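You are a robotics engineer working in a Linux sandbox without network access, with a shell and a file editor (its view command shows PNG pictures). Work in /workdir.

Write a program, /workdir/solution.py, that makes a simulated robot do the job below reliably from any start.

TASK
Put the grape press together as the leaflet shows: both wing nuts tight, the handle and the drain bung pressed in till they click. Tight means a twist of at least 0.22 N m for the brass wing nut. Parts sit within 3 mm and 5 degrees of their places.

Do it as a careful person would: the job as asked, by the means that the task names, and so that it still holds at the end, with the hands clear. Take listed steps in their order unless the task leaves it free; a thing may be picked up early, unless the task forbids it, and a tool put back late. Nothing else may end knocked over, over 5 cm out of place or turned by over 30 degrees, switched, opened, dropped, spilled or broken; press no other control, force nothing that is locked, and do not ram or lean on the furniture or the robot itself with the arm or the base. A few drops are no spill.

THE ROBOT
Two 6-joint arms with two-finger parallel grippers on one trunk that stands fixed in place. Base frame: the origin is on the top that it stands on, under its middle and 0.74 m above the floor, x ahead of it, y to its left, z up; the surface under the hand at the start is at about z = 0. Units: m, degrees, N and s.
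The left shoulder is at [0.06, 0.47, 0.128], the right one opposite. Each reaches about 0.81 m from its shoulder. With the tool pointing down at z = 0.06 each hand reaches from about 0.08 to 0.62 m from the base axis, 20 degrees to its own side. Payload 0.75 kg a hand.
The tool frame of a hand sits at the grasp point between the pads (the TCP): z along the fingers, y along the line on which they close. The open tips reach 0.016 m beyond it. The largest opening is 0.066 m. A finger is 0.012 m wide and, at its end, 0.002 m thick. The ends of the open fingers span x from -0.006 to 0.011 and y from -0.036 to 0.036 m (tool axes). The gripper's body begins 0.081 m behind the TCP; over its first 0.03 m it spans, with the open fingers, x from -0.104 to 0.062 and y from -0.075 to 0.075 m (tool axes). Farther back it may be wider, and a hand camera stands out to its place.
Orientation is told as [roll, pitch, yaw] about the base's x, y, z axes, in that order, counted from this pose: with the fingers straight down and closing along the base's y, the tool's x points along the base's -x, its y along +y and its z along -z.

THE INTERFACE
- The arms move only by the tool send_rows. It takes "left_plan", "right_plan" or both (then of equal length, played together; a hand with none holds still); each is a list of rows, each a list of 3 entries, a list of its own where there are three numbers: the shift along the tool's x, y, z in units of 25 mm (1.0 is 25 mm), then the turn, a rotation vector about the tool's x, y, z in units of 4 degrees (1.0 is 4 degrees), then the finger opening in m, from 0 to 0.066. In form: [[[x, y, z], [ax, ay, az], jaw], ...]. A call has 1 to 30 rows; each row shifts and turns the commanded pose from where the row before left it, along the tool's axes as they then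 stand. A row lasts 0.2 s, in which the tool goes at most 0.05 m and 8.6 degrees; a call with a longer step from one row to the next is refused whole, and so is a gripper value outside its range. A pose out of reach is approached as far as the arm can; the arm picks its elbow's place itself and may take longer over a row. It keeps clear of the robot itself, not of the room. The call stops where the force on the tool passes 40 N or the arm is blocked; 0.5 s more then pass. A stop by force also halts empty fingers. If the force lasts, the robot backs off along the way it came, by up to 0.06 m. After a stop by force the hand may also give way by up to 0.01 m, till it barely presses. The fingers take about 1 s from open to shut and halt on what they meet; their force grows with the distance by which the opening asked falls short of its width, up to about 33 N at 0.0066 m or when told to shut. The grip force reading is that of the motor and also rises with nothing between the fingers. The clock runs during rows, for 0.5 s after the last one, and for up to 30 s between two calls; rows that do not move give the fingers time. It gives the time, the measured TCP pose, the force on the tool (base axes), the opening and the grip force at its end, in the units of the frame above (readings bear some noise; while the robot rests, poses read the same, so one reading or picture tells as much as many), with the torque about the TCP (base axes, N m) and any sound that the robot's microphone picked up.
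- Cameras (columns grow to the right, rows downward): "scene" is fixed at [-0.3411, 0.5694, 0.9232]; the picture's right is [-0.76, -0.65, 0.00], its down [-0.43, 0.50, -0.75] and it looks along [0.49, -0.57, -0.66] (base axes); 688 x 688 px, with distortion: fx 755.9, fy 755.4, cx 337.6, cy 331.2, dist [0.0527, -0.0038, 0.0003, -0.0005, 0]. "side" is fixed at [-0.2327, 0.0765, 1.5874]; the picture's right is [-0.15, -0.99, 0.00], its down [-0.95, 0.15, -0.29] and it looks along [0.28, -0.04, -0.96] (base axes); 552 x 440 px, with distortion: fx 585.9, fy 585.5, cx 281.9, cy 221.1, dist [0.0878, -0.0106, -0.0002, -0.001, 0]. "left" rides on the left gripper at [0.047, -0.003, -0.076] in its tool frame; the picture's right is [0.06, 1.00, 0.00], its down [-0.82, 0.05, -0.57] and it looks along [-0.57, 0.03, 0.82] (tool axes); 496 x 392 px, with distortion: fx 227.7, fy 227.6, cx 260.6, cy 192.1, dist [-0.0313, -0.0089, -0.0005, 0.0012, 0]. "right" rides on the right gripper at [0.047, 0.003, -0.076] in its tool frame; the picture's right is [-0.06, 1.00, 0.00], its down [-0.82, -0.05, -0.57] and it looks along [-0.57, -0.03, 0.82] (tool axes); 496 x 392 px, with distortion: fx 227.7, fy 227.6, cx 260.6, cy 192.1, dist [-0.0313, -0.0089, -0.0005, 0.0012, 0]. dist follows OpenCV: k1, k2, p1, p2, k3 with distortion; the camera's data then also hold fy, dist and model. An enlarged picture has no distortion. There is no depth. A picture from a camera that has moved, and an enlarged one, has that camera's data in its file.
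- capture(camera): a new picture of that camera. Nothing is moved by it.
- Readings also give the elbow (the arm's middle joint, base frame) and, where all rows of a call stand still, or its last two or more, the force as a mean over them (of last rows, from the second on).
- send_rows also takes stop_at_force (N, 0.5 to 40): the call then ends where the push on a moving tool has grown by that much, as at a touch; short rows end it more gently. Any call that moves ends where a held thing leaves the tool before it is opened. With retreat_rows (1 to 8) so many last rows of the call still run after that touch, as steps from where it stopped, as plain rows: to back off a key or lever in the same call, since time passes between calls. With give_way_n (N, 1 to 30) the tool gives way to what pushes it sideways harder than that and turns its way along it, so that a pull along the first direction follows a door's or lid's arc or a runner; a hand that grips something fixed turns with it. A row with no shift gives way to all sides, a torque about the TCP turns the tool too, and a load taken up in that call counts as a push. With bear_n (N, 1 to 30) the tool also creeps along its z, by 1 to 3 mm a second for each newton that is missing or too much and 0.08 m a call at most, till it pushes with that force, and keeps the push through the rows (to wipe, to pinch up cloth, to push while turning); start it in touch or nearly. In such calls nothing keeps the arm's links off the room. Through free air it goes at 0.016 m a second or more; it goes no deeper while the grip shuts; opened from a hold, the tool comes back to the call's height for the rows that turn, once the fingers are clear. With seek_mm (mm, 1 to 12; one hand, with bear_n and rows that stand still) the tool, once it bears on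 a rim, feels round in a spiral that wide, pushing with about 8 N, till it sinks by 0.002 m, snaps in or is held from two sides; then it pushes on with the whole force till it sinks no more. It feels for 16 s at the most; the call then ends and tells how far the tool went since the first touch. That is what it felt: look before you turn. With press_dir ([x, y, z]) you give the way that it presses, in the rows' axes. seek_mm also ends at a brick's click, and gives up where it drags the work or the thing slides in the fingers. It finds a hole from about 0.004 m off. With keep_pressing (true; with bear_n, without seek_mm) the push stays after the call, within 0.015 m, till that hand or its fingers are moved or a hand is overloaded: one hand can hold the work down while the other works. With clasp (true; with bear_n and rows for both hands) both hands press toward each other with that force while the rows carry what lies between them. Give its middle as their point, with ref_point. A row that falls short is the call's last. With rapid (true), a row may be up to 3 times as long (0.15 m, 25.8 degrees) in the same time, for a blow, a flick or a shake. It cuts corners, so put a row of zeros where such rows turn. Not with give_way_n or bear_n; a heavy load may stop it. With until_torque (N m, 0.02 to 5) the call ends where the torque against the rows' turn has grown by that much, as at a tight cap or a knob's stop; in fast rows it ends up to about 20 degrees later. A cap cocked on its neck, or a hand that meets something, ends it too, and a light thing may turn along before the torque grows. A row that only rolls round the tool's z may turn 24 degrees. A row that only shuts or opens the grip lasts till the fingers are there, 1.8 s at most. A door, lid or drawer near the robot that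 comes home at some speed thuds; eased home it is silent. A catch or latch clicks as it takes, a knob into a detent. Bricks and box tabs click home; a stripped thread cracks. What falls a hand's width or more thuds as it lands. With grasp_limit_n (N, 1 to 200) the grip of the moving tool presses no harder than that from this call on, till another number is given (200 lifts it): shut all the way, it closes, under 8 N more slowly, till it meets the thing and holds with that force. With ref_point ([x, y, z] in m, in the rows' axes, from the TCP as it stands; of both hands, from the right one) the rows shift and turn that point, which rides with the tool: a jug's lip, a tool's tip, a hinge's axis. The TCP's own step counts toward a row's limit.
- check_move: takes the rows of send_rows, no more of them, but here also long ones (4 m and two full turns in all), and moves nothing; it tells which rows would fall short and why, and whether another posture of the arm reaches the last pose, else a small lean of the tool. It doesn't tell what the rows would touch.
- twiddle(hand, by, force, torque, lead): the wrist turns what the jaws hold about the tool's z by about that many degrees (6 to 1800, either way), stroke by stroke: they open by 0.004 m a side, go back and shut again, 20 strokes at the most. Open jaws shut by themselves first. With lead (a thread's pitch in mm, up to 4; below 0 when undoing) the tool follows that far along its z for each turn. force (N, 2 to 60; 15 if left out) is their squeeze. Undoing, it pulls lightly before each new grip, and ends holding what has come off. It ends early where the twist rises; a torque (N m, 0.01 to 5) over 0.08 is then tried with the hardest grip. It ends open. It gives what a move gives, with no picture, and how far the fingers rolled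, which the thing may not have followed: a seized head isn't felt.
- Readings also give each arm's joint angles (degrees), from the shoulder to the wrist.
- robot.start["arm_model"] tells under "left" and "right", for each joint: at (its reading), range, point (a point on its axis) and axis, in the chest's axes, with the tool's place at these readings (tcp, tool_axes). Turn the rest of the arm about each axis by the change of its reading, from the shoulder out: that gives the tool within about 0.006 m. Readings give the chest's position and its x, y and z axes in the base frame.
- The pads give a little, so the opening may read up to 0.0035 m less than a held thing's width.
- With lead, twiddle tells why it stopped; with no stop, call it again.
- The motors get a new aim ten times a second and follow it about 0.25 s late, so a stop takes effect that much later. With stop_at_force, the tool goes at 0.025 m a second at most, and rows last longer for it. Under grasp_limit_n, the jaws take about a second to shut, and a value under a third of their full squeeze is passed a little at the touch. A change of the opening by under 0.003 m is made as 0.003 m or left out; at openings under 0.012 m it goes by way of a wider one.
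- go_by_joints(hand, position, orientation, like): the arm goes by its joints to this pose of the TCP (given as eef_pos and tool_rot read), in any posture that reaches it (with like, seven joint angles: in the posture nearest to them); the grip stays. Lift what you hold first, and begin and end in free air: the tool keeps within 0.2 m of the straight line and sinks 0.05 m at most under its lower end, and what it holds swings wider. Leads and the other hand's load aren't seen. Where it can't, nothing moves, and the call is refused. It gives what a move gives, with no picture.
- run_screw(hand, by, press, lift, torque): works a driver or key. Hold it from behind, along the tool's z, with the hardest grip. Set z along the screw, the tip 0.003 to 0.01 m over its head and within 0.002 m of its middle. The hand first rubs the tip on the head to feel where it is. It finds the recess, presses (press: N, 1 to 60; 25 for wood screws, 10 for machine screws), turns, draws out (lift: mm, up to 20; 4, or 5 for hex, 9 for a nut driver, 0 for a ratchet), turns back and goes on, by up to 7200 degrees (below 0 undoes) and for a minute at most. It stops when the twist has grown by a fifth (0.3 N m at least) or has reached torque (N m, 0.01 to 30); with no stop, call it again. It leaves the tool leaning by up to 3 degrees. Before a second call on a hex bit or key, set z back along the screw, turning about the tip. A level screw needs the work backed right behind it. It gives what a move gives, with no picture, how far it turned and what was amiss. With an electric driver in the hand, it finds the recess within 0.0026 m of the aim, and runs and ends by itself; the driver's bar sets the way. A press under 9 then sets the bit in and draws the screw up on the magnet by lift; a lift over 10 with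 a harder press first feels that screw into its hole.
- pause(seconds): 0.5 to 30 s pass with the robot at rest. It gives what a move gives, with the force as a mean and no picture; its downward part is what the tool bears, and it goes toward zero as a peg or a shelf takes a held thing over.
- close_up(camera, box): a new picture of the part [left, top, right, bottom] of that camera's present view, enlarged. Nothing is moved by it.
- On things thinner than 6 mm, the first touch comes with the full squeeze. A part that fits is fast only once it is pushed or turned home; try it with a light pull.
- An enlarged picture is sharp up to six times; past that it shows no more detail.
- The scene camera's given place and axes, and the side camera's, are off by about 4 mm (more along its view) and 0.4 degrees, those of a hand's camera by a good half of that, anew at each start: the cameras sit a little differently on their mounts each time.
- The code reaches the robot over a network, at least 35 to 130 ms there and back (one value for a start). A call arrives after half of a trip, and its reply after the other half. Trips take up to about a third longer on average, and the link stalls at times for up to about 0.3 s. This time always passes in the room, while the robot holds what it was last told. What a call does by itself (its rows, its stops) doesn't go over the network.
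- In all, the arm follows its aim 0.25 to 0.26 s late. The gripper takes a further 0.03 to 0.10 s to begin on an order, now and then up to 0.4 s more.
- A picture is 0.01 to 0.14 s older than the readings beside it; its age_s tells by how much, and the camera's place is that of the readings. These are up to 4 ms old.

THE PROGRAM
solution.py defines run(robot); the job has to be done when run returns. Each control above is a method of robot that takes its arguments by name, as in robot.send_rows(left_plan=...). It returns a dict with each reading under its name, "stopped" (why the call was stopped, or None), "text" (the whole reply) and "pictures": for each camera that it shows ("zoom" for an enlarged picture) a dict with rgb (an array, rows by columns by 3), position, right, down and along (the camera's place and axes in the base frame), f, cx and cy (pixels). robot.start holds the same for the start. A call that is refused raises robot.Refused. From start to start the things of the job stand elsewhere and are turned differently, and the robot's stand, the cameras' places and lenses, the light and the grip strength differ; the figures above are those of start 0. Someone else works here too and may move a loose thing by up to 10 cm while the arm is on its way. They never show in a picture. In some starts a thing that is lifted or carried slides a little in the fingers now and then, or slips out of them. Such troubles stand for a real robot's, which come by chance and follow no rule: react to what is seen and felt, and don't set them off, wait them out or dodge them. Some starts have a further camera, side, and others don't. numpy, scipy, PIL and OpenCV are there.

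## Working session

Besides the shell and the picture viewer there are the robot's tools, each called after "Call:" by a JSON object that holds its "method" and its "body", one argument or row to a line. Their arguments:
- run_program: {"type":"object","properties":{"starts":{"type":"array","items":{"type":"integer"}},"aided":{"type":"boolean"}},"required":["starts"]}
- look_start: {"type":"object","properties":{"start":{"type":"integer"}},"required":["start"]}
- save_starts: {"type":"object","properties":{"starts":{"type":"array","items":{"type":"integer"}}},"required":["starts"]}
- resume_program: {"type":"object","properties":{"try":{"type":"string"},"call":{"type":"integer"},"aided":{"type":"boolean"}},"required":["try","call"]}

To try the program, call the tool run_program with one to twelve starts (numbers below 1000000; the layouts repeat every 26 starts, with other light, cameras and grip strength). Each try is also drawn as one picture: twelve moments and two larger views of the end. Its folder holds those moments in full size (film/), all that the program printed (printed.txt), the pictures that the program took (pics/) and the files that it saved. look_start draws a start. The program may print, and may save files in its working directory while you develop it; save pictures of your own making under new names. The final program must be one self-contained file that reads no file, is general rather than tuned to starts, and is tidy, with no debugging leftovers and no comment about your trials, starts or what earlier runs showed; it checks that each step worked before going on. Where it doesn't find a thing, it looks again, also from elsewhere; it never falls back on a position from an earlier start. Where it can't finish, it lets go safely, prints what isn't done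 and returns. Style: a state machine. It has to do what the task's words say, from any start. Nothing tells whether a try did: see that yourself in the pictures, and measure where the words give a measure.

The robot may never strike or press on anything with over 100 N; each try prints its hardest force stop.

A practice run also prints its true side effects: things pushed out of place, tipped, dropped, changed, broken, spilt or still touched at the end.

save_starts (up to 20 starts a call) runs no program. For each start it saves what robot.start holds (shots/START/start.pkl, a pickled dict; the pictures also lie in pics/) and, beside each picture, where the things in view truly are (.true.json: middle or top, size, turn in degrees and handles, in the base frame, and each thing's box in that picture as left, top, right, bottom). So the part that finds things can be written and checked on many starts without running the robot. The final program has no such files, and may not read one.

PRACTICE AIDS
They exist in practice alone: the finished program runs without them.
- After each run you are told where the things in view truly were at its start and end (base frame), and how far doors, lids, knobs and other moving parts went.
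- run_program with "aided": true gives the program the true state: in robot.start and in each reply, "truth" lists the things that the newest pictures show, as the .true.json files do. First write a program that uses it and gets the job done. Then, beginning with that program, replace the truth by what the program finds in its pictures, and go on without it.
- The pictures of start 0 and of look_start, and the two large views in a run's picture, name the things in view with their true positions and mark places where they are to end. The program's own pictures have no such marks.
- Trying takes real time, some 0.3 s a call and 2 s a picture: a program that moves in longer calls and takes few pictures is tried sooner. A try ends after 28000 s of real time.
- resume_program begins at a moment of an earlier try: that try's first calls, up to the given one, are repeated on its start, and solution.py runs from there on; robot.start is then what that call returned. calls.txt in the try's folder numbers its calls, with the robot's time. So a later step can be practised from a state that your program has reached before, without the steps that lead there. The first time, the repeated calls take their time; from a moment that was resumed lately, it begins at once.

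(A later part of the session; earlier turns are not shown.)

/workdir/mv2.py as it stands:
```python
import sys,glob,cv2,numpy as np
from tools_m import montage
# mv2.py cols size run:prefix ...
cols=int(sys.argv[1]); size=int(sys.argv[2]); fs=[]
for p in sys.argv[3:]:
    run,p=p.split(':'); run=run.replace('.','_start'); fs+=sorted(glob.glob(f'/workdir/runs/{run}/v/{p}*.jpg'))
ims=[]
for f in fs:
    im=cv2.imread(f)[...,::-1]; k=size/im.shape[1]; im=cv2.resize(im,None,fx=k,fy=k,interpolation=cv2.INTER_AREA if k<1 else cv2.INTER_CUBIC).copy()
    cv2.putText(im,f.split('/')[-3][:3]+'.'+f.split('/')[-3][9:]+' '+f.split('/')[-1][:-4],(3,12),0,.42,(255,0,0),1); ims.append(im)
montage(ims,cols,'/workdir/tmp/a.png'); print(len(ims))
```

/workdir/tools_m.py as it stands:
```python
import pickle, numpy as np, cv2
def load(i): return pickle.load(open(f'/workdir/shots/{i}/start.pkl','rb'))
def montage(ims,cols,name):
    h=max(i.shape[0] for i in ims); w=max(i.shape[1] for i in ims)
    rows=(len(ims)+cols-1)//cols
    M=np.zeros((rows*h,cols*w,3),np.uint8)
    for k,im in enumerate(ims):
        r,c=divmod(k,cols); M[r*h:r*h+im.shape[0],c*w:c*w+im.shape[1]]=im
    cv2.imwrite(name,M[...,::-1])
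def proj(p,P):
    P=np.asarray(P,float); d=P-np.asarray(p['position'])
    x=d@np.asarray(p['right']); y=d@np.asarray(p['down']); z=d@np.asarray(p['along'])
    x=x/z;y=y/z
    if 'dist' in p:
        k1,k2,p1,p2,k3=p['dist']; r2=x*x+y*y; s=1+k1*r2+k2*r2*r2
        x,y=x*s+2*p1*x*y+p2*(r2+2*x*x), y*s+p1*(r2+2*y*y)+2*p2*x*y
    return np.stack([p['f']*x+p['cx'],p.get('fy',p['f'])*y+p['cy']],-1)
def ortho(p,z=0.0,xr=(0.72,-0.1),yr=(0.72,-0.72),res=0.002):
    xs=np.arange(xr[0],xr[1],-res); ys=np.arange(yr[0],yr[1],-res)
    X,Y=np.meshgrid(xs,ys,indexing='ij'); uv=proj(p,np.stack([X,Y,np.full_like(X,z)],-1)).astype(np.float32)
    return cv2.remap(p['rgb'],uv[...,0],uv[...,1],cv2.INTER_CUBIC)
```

View /workdir/tmp/a.png

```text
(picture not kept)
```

```bash
cd /workdir; cat src/d_vision.py
```

```text
# ---------------------------------------------------------------- pictures

class Picture:
    """A picture with its lens and the pose of its camera."""

    def __init__(self, data, camera=None, white=None):
        self.rgb = np.ascontiguousarray(data["rgb"])
        self.size = np.array(self.rgb.shape[1::-1])
        self.f = np.array([data["f"], data.get("fy", data["f"])])
        self.centre = np.array([data["cx"], data["cy"]])
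        self.dist = np.array(data["dist"], float) if "dist" in data else None
        if camera is None:
            axes = np.stack([data["right"], data["down"], data["along"]], 1)
            camera = pose(data["position"], Rotation.from_matrix(axes).as_matrix())
        self.camera = camera
        self.arm = self.reading = self.width = None
        self.log = np.log(cv2.GaussianBlur(self.rgb.astype(np.float32), (0, 0), 0.7) + 12.0)
        self.white = self._table_colour() if white is None else white
        self.log -= self.white
        self._grain, self._likeness = {}, {}

    def _table_colour(self):
        """The bench top's colour, which stands for the light and the camera's cast."""
        log = self.log[::4, ::4].reshape(-1, 3)
        log = log[log[:, 1] > math.log(70)]
        chroma = log[:, :2] - log[:, 1:]
        cast, level = np.array([0.125, 0.175]), math.log(110)
        for radius in (0.09, 0.06, 0.04):
            near = np.abs(chroma - cast).max(1) < radius
            if near.sum() > 300:
                cast, level = np.median(chroma[near], 0), np.median(log[near, 1])
        return np.float32([level + cast[0], level, level - cast[1]])

    def grain(self, blur):
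        """Per pixel the direction of the edges near it, as a doubled angle weighted by their strength."""
        if blur not in self._grain:
            grey = self.log.mean(2, keepdims=True)
            mixed = np.concatenate([grey, 2 * (self.log - grey)], 2)
            gx, gy = (cv2.Sobel(mixed, cv2.CV_32F, *d, scale=0.25) for d in ((1, 0), (0, 1)))
            xx, yy, xy = (gx * gx).sum(2), (gy * gy).sum(2), (gx * gy).sum(2)
            field = np.stack([xx - yy, 2 * xy], 2) / (xx + yy + 0.12 ** 2)[..., None]
            self._grain[blur] = cv2.GaussianBlur(field, (0, 0), blur) * np.float32(max(1.0, 0.6 * blur))
        return self._grain[blur]

    def likeness(self, material):
        if material not in self._likeness:
            self._likeness[material] = np.float32(likeness(self.log, material))
        return self._likeness[material]

    def pixels(self, points):
        """Where points, given in the camera's axes, show."""
        xy = points[..., :2] / np.maximum(points[..., 2:], 1e-3)
        if self.dist is not None:
            k1, k2, p1, p2 = self.dist[:4]
            x, y = xy[..., 0], xy[..., 1]
            r2 = np.minimum(x * x + y * y, 2.5)
            s = 1 + k1 * r2 + k2 * r2 * r2
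            xy = np.stack([x * s + 2 * p1 * x * y + p2 * (r2 + 2 * x * x),
                           y * s + p1 * (r2 + 2 * y * y) + 2 * p2 * x * y], -1)
        return xy * self.f + self.centre

    def project(self, points):
        return self.pixels(place(inverse(self.camera), points))

    def inside(self, uv, border=0.0):
        return np.all((uv >= border) & (uv <= self.size - 1 - border), axis=-1)


def triangles_in_view(placed):
    """The faces of (mesh, pose in the camera) pairs that look at the camera."""
    found = [np.zeros((0, 3, 3))]
    for mesh, T in placed:
        tri = place(T, mesh.corners)[mesh.faces]
        facing = np.einsum("ij,ij->i", np.cross(tri[:, 1] - tri[:, 0], tri[:, 2] - tri[:, 0]), tri[:, 0]) < 0
        found.append(tri[facing & (tri[:, :, 2].max(1) > 0.005)])
    return np.concatenate(found)


def hidden(points, tri, gap=0.5 * MM):
    """Which points lie behind one of the triangles; all in the camera's axes."""
    out = np.zeros(len(points), bool)
    if not len(points) or not len(tri):
        return out
    uv = (points[:, :2] / points[:, 2:]).astype(np.float32)
    flat = (tri[:, :, :2] / np.maximum(tri[:, :, 2:], 1e-5)).astype(np.float32)
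    lo, hi = flat.min(1), flat.max(1)
    near = np.all((lo <= uv.max(0)) & (hi >= uv.min(0)), axis=1)
    tri, lo, hi = tri[near], lo[near], hi[near]
    i, j = np.nonzero((uv[:, :1] >= lo[:, 0]) & (uv[:, :1] <= hi[:, 0]) & (uv[:, 1:] >= lo[:, 1]) & (uv[:, 1:] <= hi[:, 1]))
    sides = np.cross(tri, np.roll(tri, -1, axis=1))
    w = np.einsum("ijk,ik->ij", sides[j], points[i])
    volume = np.einsum("ij,ij->i", sides[:, 0], tri[:, 2])
    within = np.all(w <= 0, axis=1)
    i, reach = i[within], volume[j[within]] / np.minimum(w[within].sum(1), -1e-30)
    out[i[(1 - reach) * np.linalg.norm(points[i], axis=1) > gap]] = True
    return out


class Outline:
    """Sample points on the edges of one mesh that a picture shows."""

    def __init__(self, picture, mesh, T, tri, spacing=4.0, limit=700):
        corners = place(T, mesh.corners)
        a, b = corners[mesh.edges[:, 0]], corners[mesh.edges[:, 1]]
        n = mesh.normals @ T[:3, :3].T
        facing = -np.einsum("ijk,ik->ij", n, a) / np.linalg.norm(a, axis=1, keepdims=True)
        front = facing > 0
        border = front[:, 0] != front[:, 1]
        crease = front.all(1) & (np.einsum("ij,ij->i", n[:, 0], n[:, 1]) < 0.8) & (facing.min(1) > 0.1)
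        use = np.flatnonzero((border | crease | (mesh.rim & (facing[:, 0] > 0.15)))
                             & (np.minimum(a[:, 2], b[:, 2]) > 0.01))
        length = np.minimum(np.linalg.norm(picture.pixels(a[use]) - picture.pixels(b[use]), axis=1), 1500)
        ends = np.cumsum(length)
        total = ends[-1] if len(use) else 0.0
        spacing = max(spacing, total / (3 * limit))
        at = np.arange(spacing / 2, total, spacing)
        k = np.searchsorted(ends, at)
        edge, share = use[k], 1 - (ends[k] - at) / length[k]
        points = a[edge] + share[:, None] * (b[edge] - a[edge])
        uv = picture.pixels(points)
        along = picture.pixels(points + 1e-3 * (b[edge] - a[edge])) - uv
        along /= np.maximum(np.linalg.norm(along, axis=1, keepdims=True), 1e-12)
        keep = np.flatnonzero(picture.inside(uv, 3))
        keep = keep[~hidden(points[keep], tri)]
        if len(keep) > limit:
            keep = keep[np.linspace(0, len(keep) - 1, limit).astype(int)]
        self.edge, self.share = edge[keep], share[keep]
        self.points = place(inverse(T), points[keep])
        self.rim, self.border = mesh.rim[self.edge], border[self.edge]
        self.material = mesh.edge_material[self.edge]
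        own_side = np.where(front[self.edge, 0] & ~self.rim, 1.0, -1.0)
        self.normal = np.stack([-along[keep, 1], along[keep, 0]], 1) * own_side[:, None]

    def __len__(self):
        return len(self.points)


def soft(x):
    return 0.5 + 0.5 * np.tanh(x)


def likeness(log, material):
    """From 0 to 1, how well colours, taken relative to the bench top's, suit a material."""
    a, b, v = log[..., 0] - log[..., 1], log[..., 1] - log[..., 2], log[..., 1]
    if material == RED:
        return soft((a - 0.22) / 0.1) * soft((0.5 * a - b - 0.02) / 0.08)
    if material == OAK:
        return soft((a + b - 0.17) / 0.07) * soft((b - 0.3 * a) / 0.06) * soft((a - 0.3 * b) / 0.05)
    if material == BRASS:
        return soft((b - 1.7 * a - 0.1) / 0.1) * soft((b - 0.22) / 0.1)
    if material == BLACK:
        return soft((-0.26 - v) / 0.18) * soft((0.005 - a - b) / 0.065)
    if material == TIN:
        return soft((-0.04 - a - b) / 0.04) * soft((v + 0.75) / 0.2)
    if material == PAPER:
        return soft((v - 0.22) / 0.1) * soft(-(a + b) / 0.05)
    return np.full(a.shape, 0.6, np.float32)


def suits(log, materials):
    """likeness for rows of colours, each row with a material of its own."""
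    out = np.empty(log.shape[:-1], np.float32)
    for material in np.unique(materials):
        rows = materials == material
        out[rows] = likeness(log[rows], material)
    return out


def edge_profiles(picture, outline, uv, reach):
    """How much each place within reach along each sample's normal looks like its edge."""
    step = 0.5 if reach <= 8 else 1.0
    pad = int(2 / step)
    s = np.arange(-reach - 2, reach + 2.01, step, dtype=np.float32)
    n = outline.normal.astype(np.float32)
    line = uv.astype(np.float32)[:, None] + s[None, :, None] * n[:, None]
    along = np.stack([n[:, 1], -n[:, 0]], 1)[:, None]
    colour = sum(cv2.remap(picture.log, line + k * along, None, cv2.INTER_LINEAR, borderMode=cv2.BORDER_REPLICATE)
                 for k in (-1.2, 0.0, 1.2)) / 3
    half = pad // 2
    change = colour[:, pad + half:-half] - colour[:, half:-pad - half]
    grey = change.mean(2)
    strength = np.sqrt(grey ** 2 + 4 * ((change - grey[..., None]) ** 2).sum(2))
    strength = np.where(outline.rim[:, None], np.maximum(-grey, 0), strength)
    return s[pad:-pad], strength, 0.1 + 0.9 * suits(colour[:, :-2 * pad], outline.material)


def edge_candidates(picture, outline, uv, reach, count=4):
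    """The few best edge places of each sample, as offsets along its normal with weights."""
    s, strength, like = edge_profiles(picture, outline, uv, reach)
    lo, mid, hi = strength[:, :-2], strength[:, 1:-1], strength[:, 2:]
    weight = np.where((mid >= lo) & (mid > hi), mid ** 2 / (mid ** 2 + 0.1 ** 2) * like[:, 1:-1], 0)
    fine = s[1:-1] + (s[1] - s[0]) * 0.5 * (lo - hi) / np.minimum(lo - 2 * mid + hi, -1e-9)
    best = np.argsort(-weight, axis=1)[:, :count]
    weight = np.take_along_axis(weight, best, 1)
    return np.where(weight > 0, np.take_along_axis(fine, best, 1), 0), weight


class View:
    """A picture, its camera's pose in some frame, and the things there that may be in the way."""

    def __init__(self, picture, camera, blockers=()):
        self.picture, self.to_camera = picture, inverse(camera)
        self.blockers = triangles_in_view([(mesh, self.to_camera @ T) for mesh, T in blockers])
        self._clear = None

    def sight(self, points):
        """For a grid of far points: their pixels, and weights that are zero where they do not show."""
        picture = self.picture
        if self._clear is None:
            uv = np.stack(np.meshgrid(*(np.arange(4, n, 8) for n in picture.size)), -1)
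            rays = np.concatenate([(uv - picture.centre) / picture.f, np.ones(uv.shape[:2] + (1,))], 2) * 3
            clear = np.float32(~hidden(rays.reshape(-1, 3), self.blockers)).reshape(uv.shape[:2])
            self._clear = cv2.erode(clear, np.ones((3, 3)))
        local = place(self.to_camera, points).astype(np.float32)
        uv, depth = picture.pixels(local).astype(np.float32), local[..., 2]
        height = (inverse(self.to_camera)[2, 3] - points[..., 2]).astype(np.float32)
        sharpness = np.minimum(picture.f[0] / np.maximum(depth, 0.05) / 600, 1.5) * height ** 2 / (local ** 2).sum(-1)
        return uv, cv2.remap(self._clear, uv / 8 - 0.5, None, cv2.INTER_NEAREST) * (depth > 0.05) * sharpness ** 2

    def outline(self, mesh, T, **options):
        T = self.to_camera @ T
        return Outline(self.picture, mesh, T, np.concatenate([self.blockers, triangles_in_view([(mesh, T)])]), **options)

    def pixels(self, T, points):
        return self.picture.pixels(place(self.to_camera @ T, points))

    def scale(self, point):
        """Pixels per metre at a point."""
        return self.picture.f[0] / max(0.03, place(self.to_camera, point)[2])


class Fit:
    """A fitted pose with its covariance, the share of the edge samples that were found, and their number."""

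    def __init__(self, T, cov=None, share=0.0, count=0):
        self.T, self.cov, self.share, self.count = T, cov, share, count


def spread(shift, angle):
    """The covariance of a nudge from standard deviations in mm and degrees."""
    return np.diag(np.r_[np.broadcast_to(shift, 3) * MM, np.broadcast_to(angle, 3) * DEG] ** 2 + 1e-12)


def about(cov, lever):
    """The covariance of a body's nudge, told for the point that lies `lever` from the one it was told for."""
    A = np.eye(6)
    A[:3, 3:] = np.cross(np.eye(3), lever).T
    return A @ cov @ A.T


def turned(cov, R):
    A = np.kron(np.eye(2), R)
    return A @ cov @ A.T


def fit_pose(mesh, prior, cov, views, start=None, widths=(3, 2, 1.2, 0.8, 0.6)):
    """Slides a mesh onto the edges in the views, from a start pose and with a prior."""
    stiffness = np.linalg.inv(cov)
    x = np.zeros(6) if start is None else offset(prior, start)
    result = Fit(nudged(prior, x), cov)
    fine = max(1.0, 0.35 * MM * max(view.scale(prior[:3, 3]) for view in views))
    for index, width in enumerate(np.maximum(widths, 0.6 * fine)):
        T = nudged(prior, x)
        if index % 2 == 0:
            outlines = [(view, view.outline(mesh, T, spacing=3.0)) for view in views]
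        rows = []
        for view, outline in outlines:
            if len(outline):
                uv = view.pixels(T, outline.points)
                moved = [view.pixels(nudged(T, 1e-5 * e), outline.points) - uv for e in np.eye(6)]
                rows.append(((np.stack(moved, 1) * outline.normal[:, None]).sum(2) / 1e-5,
                             *edge_candidates(view.picture, outline, uv, max(3, int(2.5 * width)))))
        if not rows:
            break
        J, places, weight = (np.concatenate(column) for column in zip(*rows))
        step, noise = np.zeros(6), 6 * width ** 2
        for _ in range(7):
            p = weight * np.exp(-0.5 * ((places - (J @ step)[:, None]) / width) ** 2)
            p /= p.sum(1, keepdims=True) + 0.1
            H = J.T @ (J * p.sum(1, keepdims=True)) / noise + stiffness
            step = np.linalg.solve(H, J.T @ (p * places).sum(1) / noise - stiffness @ x)
        x = offset(prior, nudged(T, step))
        found = (weight * np.exp(-0.5 * ((places - (J @ step)[:, None]) / fine) ** 2)).max(1)
        result = Fit(nudged(prior, x), np.linalg.inv(H), float(found.mean()), len(found))
    return result


def pose_scores(mesh, T, nudges, views, blur):
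    """How well the mesh's edges meet the pictures' at each small nudge of the pose T."""
    total, count = np.zeros(len(nudges)), 0
    turns = Rotation.from_rotvec(nudges[:, 3:]).as_matrix()
    for view in views:
        outline = view.outline(mesh, T, spacing=3.0, limit=160)
        if not len(outline):
            continue
        picture, R = view.picture, view.to_camera[:3, :3]
        points = np.einsum("kij,nj->nki", R @ turns, outline.points @ T[:3, :3].T)
        uv = picture.pixels(points + place(view.to_camera, T[:3, 3] + nudges[:, :3])).astype(np.float32)
        n = outline.normal.astype(np.float32)
        doubled = np.stack([n[:, 0] ** 2 - n[:, 1] ** 2, 2 * n[:, 0] * n[:, 1]], 1)
        edge = (cv2.remap(picture.grain(blur), uv, None, cv2.INTER_LINEAR) * doubled[:, None]).sum(2)
        colour = cv2.remap(picture.log, uv - (1.5 + blur) * n[:, None], None, cv2.INTER_NEAREST)
        total += (np.minimum(edge, 0.8) * (0.25 + 0.75 * suits(colour, outline.material))).sum(0)
        count += len(outline)
    return total / max(count, 20)


def find_pose(mesh, prior, cov, views, tries=3, samples=1500):
    """Searches the prior's spread for the mesh, and fits it from the most promising poses."""
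    values, axes = np.linalg.eigh(cov)
    draws = np.random.default_rng(0).uniform(-2.5, 2.5, (samples, 6))
    draws[0] = 0
    nudges = draws * np.sqrt(np.maximum(values, 0)) @ axes.T
    reach = max(view.scale(prior[:3, 3]) for view in views) * math.sqrt(np.linalg.eigvalsh(cov[:3, :3])[-1])
    blur = 1.5 if reach < 8 else 3.0 if reach < 25 else 5.0
    scores = pose_scores(mesh, prior, nudges, views, blur) - 0.002 * (draws ** 2).sum(1)
    corners = place(pose(R=prior[:3, :3]), mesh.corners[::max(1, len(mesh.corners) // 12)])
    apart = 1.5 * blur / max(view.scale(prior[:3, 3]) for view in views)
    fits = [fit_pose(mesh, prior, cov, views)] if tries > 1 else []
    for _ in range(tries):
        best = nudges[np.argmax(scores)]
        fits.append(fit_pose(mesh, prior, cov, views, nudged(prior, best), (1.3 * blur, blur, 1.5, 1.0, 0.8, 0.6)))
        d = nudges - best
        scores[np.linalg.norm(d[:, None, :3] + np.cross(d[:, None, 3:], corners), axis=2).max(1) < apart] = -1
    stiffness = np.linalg.inv(cov)
    return max(fits, key=lambda f: f.share * min(1.0, f.count / 30)
               - 0.002 * offset(prior, f.T) @ stiffness @ offset(prior, f.T))
```

```bash
cd /workdir; for s in 56 57; do echo ==== $s; ./lg 044_start$s 150 | awk '/== left wing nut/{f=1} /== right wing nut/{f=0} f' | head -34; done
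```

```text
==== 56
512 931 == left wing nut left grip 2 1.19 [ 0.1  -0.06  0.  ] [0.29 0.09 0.18]
515 943 refit wing nut [0.2 3.4 0.3|-0.2 -0.3 -0.2] 0.60 492
517 947 at [-1.4 2.5 -2.1|0.3 -0.0 0.1] q [-84.88  43.52  63.41  -2.32  76.22 -39.17]
521 953 shut [0.4 0.0 2.8|-0.2 0.0 -0.0] 39.40 29.70
524 959 hold wing nut [-1.2 1.4 -0.3|-0.4 -0.3 -0.5] 0.58 491 w 39.40
526 960 base [0.1 -0.6 -1.1|0.3 -0.2 0.1] 0.74 311
529 965 over [0.1 -1.0 10.7|-0.1 -0.2 -0.0]
530 967 gate [0.1 -1.1 2.1|-0.8 -0.5 -0.0]
531 967 hold wing nut [-0.1 -0.0 0.0|-0.0 -0.0 0.0] 0.59 499 w 39.40
532 974 sway [-1.4 -0.4 1.0|-0.1 0.2 -0.1]
533 974 hold wing nut [-0.2 0.4 -0.9|-1.7 -1.3 0.1] 0.55 504 w 39.40
534 981 sway [-1.5 -1.2 -6.1|0.5 0.6 -0.3]
535 981 hold wing nut [-1.7 1.7 -2.5|-2.0 -5.4 0.6] 0.30 461 w 37.00
535 981 hold wing nut [-4.8 2.1 -3.0|-1.2 -19.5 -0.8] 0.38 326 w 37.00
535 981 hold wing nut [-1.7 2.0 4.4|-3.2 6.7 1.7] 0.30 449 w 37.00
535 981 hold wing nut [-4.8 1.5 -2.2|-0.1 -18.5 -0.4] 0.40 327 w 37.00
535 981 hold wing nut [0.4 1.9 4.1|-2.5 14.3 0.8] 0.28 449 w 37.00
535 981 hold wing nut [-4.9 1.5 -2.4|0.3 -20.0 -1.7] 0.39 325 w 37.00
535 981 hold wing nut [6.1 1.3 2.3|-0.9 34.6 0.5] 0.21 437 w 37.00
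535 981 hold wing nut [-6.6 1.5 -3.5|-0.4 -31.1 0.6] 0.39 329 w 37.00
535 981 hold wing nut [12.3 0.8 -1.0|-0.8 64.6 0.0] 0.18 274 w 37.00
535 981 hold wing nut [-7.3 1.7 -3.2|-1.1 -35.1 -2.1] 0.32 400 w 37.00
535 981 hold wing nut [13.9 0.5 -9.6|0.1 102.5 -0.4] 0.18 410 w 37.00
535 981 hold wing nut [-7.2 0.8 -11.6|0.1 -66.8 -0.2] 0.16 520 w 37.00
537 990 sway [0.5 -1.6 -8.2|0.6 0.4 -0.3]
538 990 hold wing nut [0.3 -0.2 -4.1|0.2 -2.8 0.7] 0.41 330 w 35.40
538 990 hold wing nut [0.0 0.4 -5.5|0.1 -5.0 0.8] 0.46 328 w 35.40
544 1001 refit wing nut [2.9 3.9 -0.2|-0.3 -0.1 0.2] 0.21 437 0.26 0.27 0.26 0.24 0.27 0.28 0.28 0.22 0.25
544 1001 SETBACK screw left wing nut the wing nut is not where it was ['refit']
547 1003 snap recover left [0.3 0.1 0.2] w 62.10
549 1009 refit wing nut [-0.2 2.7 -1.6|-0.1 0.8 4.0] 0.14 664 0.20 0.21 0.16 0.18 0.15 0.24 0.23 0.17 0.18
549 1009 SETBACK screw left wing nut the wing nut is not where it was ['refit']
553 1014 snap recover left [0.29 0.09 0.26] w 62.10
555 1016 refit wing nut [-0.6 3.1 -1.3|-0.3 0.5 2.6] 0.14 667 0.18 0.22 0.14 0.17 0.17 0.24 0.22 0.17 0.17
==== 57
438 819 == left wing nut right grip 1 5.86 [ 0.28 -0.53  0.  ] [ 0.29 -0.01  0.18]
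440 825 refit wing nut [-3.3 -0.5 0.7|0.4 0.5 -0.8] 0.65 509
442 829 at [-1.8 0.1 0.2|0.0 -0.0 -0.2] q [ -19.02   -6.36  141.57    2.75   48.96 -155.44]
446 835 shut [-1.4 0.4 0.1|0.2 0.4 0.1] 39.50 32.40
449 842 hold wing nut [0.1 0.5 0.9|0.4 -0.5 0.1] 0.71 527 w 39.50
452 850 base [0.7 -0.2 -0.1|0.0 0.1 -0.0] 0.13 10
455 860 over [-0.9 3.0 10.9|0.3 -0.1 0.0]
456 865 gate [-0.0 2.3 0.1|0.5 -0.3 -0.1]
457 865 hold wing nut [1.9 0.2 -0.8|-0.9 8.7 0.1] 0.72 548 w 39.50
458 872 sway [-1.9 2.9 -11.5|-1.2 0.8 0.3]
459 872 hold wing nut [1.9 -0.3 -6.4|1.3 0.4 1.7] 0.66 542 w 37.00
465 883 refit wing nut [-0.9 -1.5 -1.3|-0.0 0.1 -0.5] 0.03 688 0.04 0.03 0.01 0.02 0.03 0.02 0.01 0.01 0.03
465 883 SETBACK screw left wing nut the wing nut is not where it was ['refit']
469 887 snap recover right [ 0.29 -0.01  0.25] w 62.30
471 893 refit wing nut [0.0 0.2 -0.1|0.1 0.1 0.1] 0.01 668 0.02 0.02 0.02 0.03 0.03 0.02 0.02 0.03 0.02
471 893 SETBACK screw left wing nut the wing nut is not where it was ['refit']
476 903 snap recover right [ 0.29 -0.    0.26] w 62.30
478 908 refit wing nut [-0.1 -0.1 -0.1|0.0 -0.0 0.3] 0.01 670 0.02 0.02 0.02 0.03 0.02 0.03 0.02 0.02 0.02
478 908 SETBACK screw left wing nut the wing nut is not where it was ['refit']
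483 918 snap recover right [ 0.29 -0.    0.26] w 62.30
499 948 search wing nut [(0.39, array([0.21, 0.14, 0.01]), array([0., 0., 1.]))] near [ 0.29 -0.01  0.19]
501 951 refit wing nut [-7.6 -6.3 -0.7|0.4 0.4 3.1] 0.13 195 0.13 0.14 0.14 0.16 0.20 0.22 0.20 0.16 0.14
504 958 refit wing nut [0.1 -8.2 -1.1|0.5 0.1 -3.0] 0.02 229 0.02 0.02 0.02 0.02 0.02 0.02 0.02 0.02 0.02
507 965 refit wing nut [-0.6 -3.2 -0.8|-0.1 -0.2 -3.2] 0.02 185 0.02 0.03 0.02 0.02 0.02 0.02 0.02 0.02 0.02
536 1007 search wing nut [(0.44, array([0.2 , 0.13, 0.01]), array([-0., -0.,  1.]))] near [ 0.29 -0.01  0.19]
538 1010 refit wing nut [-4.8 -3.6 -0.4|0.3 0.8 3.0] 0.14 195 0.11 0.15 0.17 0.17 0.20 0.20 0.18 0.20 0.15
539 1013 SETBACK search left wing nut the wing nut is not to be found []
543 1016 snap recover left [0.3  0.44 0.4 ] w 65.90
557 1037 search wing nut [(0.45, array([0.2 , 0.14, 0.01]), array([-0.,  0.,  1.]))] near [ 0.29 -0.01  0.19]
559 1040 refit wing nut [-3.3 -6.3 -0.7|0.4 0.2 0.5] 0.14 181 0.12 0.15 0.10 0.18 0.23 0.22 0.19 0.19 0.13
562 1047 refit wing nut [-1.7 -7.7 -1.9|0.2 0.4 -5.7] 0.02 242 0.02 0.01 0.02 0.02 0.02 0.02 0.02 0.02 0.02
565 1054 refit wing nut [-4.3 -1.3 -0.9|-0.0 0.1 -4.3] 0.02 186 0.02 0.03 0.02 0.02 0.02 0.02 0.02 0.02 0.02
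594 1099 search wing nut [(0.42, array([0.2 , 0.14, 0.01]), array([-0., -0.,  1.]))] near [ 0.29 -0.01  0.19]
596 1102 refit wing nut [-2.8 -6.1 -1.6|-0.0 -0.4 7.9] 0.15 194 0.15 0.12 0.15 0.18 0.20 0.23 0.21 0.21 0.15
```

```bash
cd /workdir; ./lg 044_start64 190 | awk '/found/{f=1} f' | head -36
```

```text
68 151 found [('base', [0.298, -0.101, 0.0]), ('leaflet', [0.543, -0.028, 0.1]), ('rack', [0.202, 0.143, 0.014]), ('rack', [0.207, -0.253, 0.014]), ('beam', [0.354, 0.099, 0.046]), ('followe
68 151 == relay beam left grip 3 0.34 [0.35 0.1  0.  ] [ 0.1  -0.03  0.  ]
70 168 refit beam [1.2 -3.3 -0.3|-0.2 0.3 -0.2] 0.70 654
72 172 at [-1.8 1.0 -0.8|0.0 0.2 -0.0] q [-46.68  19.26  99.6  -16.97  46.19  46.46]
75 176 shut [0.0 0.4 -0.3|0.0 -0.0 -0.0] 33.50 33.50
76 179 !! send_rows stopped in row 7 (left hand): the held thing left the tool; cmd=meas [] [96.8, 88.0] 
77 180 SETBACK take stave 1 stopped in row 7 (left hand): the held thing left the tool;  ['grasp', 'line', 'follow']
80 180 snap held left [0.36 0.09 0.1 ] w 9.70
82 183 hold beam [-1.8 -0.3 2.6|-0.1 -8.2 -0.4] 0.26 172 w 9.70
82 183 hold beam [-15.2 1.9 24.0|-1.5 -30.5 -0.1] 0.29 314 w 9.70
82 183 hold beam [16.4 -0.3 -12.0|-0.3 17.1 -0.0] 0.25 83 w 9.70
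82 183 hold beam [-23.8 -0.3 13.6|0.6 -35.9 0.7] 0.24 299 w 9.70
82 183 hold beam [22.4 1.8 -7.5|-2.1 22.6 0.9] 0.29 81 w 9.70
82 183 hold beam [-34.7 -0.3 3.6|0.1 -48.4 1.1] 0.22 331 w 9.70
82 183 hold beam [30.1 0.7 -13.1|-1.5 30.5 0.3] 0.31 71 w 9.70
82 183 hold beam [-42.4 0.1 -5.0|-0.3 -59.5 0.3] 0.25 284 w 9.70
82 183 hold beam [29.7 -0.6 -54.5|0.5 79.4 -0.0] 0.20 146 w 9.70
82 183 hold beam [-50.6 -1.6 -11.5|0.9 -64.0 0.7] 0.26 263 w 9.70
82 183 hold beam [31.9 -0.8 -63.4|2.8 90.3 0.6] 0.42 247 w 9.70
82 183 hold beam [-56.0 -2.0 -33.7|4.2 -90.5 -2.0] 0.31 365 w 9.70
82 183 aside 1000.00 [0.34 0.45 0.  ]
82 183 SETBACK set_aside stave 1 no place for the beam []
85 186 snap held left [0.36 0.1  0.14] w 9.70
87 189 hold beam [-0.1 1.5 0.1|1.1 -0.2 1.2] 0.47 265 w 9.70
87 189 hold beam [-0.2 -1.0 0.3|-1.1 -0.3 -0.5] 0.46 232 w 9.70
87 189 aside 1000.00 [0.37 0.45 0.  ]
87 189 SETBACK set_aside stave 1 no place for the beam []
90 191 snap held left [0.36 0.1  0.18] w 9.70
91 193 aside 1000.00 [0.4  0.45 0.  ]
91 193 SETBACK set_aside stave 1 no place for the beam []
94 195 snap held left [0.36 0.1  0.22] w 9.70
95 197 aside 1000.00 [0.46 0.3  0.  ]
95 197 SETBACK set_aside stave 1 no place for the beam []
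98 199 snap held left [0.36 0.1  0.26] w 9.70
99 204 aside 1000.00 [0.34 0.45 0.  ]
99 204 SETBACK set_aside stave 1 no place for the beam []
```

```bash
cd /workdir; ./py mv2.py 4 390 044.56:0524 044.56:0533 044.56:0535 044.56:0538 044.56:0544 044.57:0449 044.57:0452 044.57:0457 044.57:0459 044.57:0465 044.57:0501 044.64:0070 044.64:0080 044.64:0082 044.64:0087
```

```text
16
```

View /workdir/tmp/a.png

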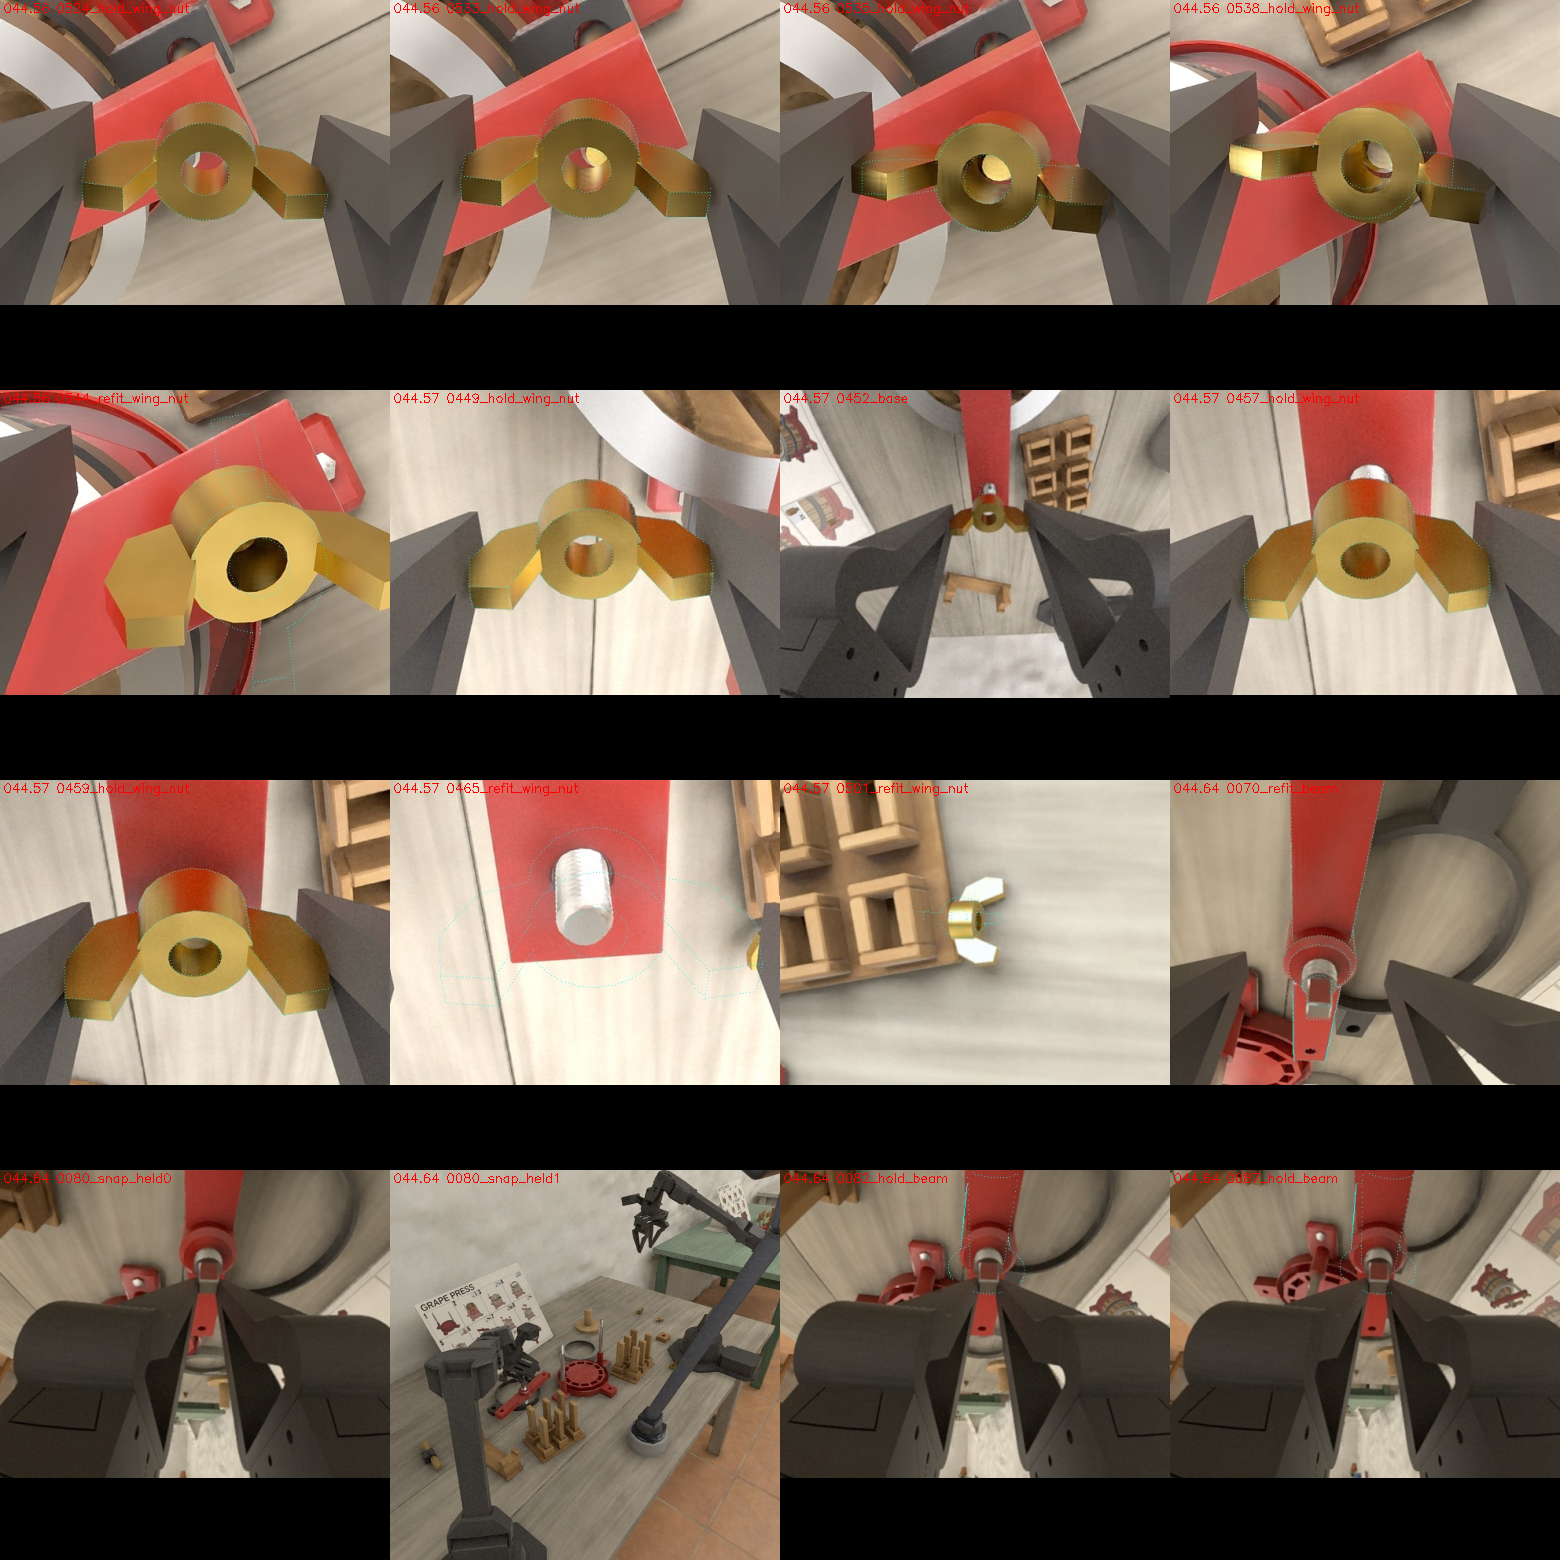

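```bash
cd /workdir; for r in runs/036_* runs/04[0-4]_*; do awk -v r=$(basename $r) '/ == /{p=$0} /left the tool/ && /!!/{a=$0; getline; while($0 !~ /SETBACK/) if((getline)<=0) break; b=$0; getline; print r, "|", substr(p,1,42), "|", substr(a,1,40), "|", substr(b,index(b,"[")), "|", substr($0,index($0,"[")) }' $r/log.txt | sed 's/send_rows stopped in//'; done | cut -c1-200
```

```text
044_start53 | 318 590 == stave 11 left grip 2 0.89 [0.19 | 324 605 !!  row 6 (l | ['grasp', 'line', 'follow'] | [0.19 0.31 0.15] w 0.00
044_start53 | 388 702 == eared hoop left grip 4 2.54 [ 0 | 402 733 !!  row 4 (l | ['lower', 'settle', 'follow'] | [0.29 0.09 0.22] w 0.00
044_start61 | 909 1677 == relay handle left grip 17 0.51 | 910 1682 !!  row 8 ( | ['grasp', 'move', 'go'] | [0.3  0.02 0.26] w 33.60
044_start64 | 68 151 == relay beam left grip 3 0.34 [0.3 | 76 179 !!  row 7 (le | ['grasp', 'line', 'follow'] | [0.36 0.09 0.1 ] w 9.70
044_start64 | 422 804 == relay eared hoop left grip 0 2. | 434 828 !!  row 7 (l | ['go', 'travel', 'follow'] | [0.37 0.21 0.12] w 0.00
044_start64 | 459 860 == relay eared hoop left grip 0 0. | 473 891 !!  row 22 ( | ['go', 'travel', 'follow'] | [0.35 0.51 0.06] w 0.00
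044_start68 | 676 1190 == follower left grip 2 0.23 [ 0. | 683 1208 !!  row 7 ( | ['grasp', 'line', 'follow'] | [ 0.13 -0.03  0.11] w 0.00
```

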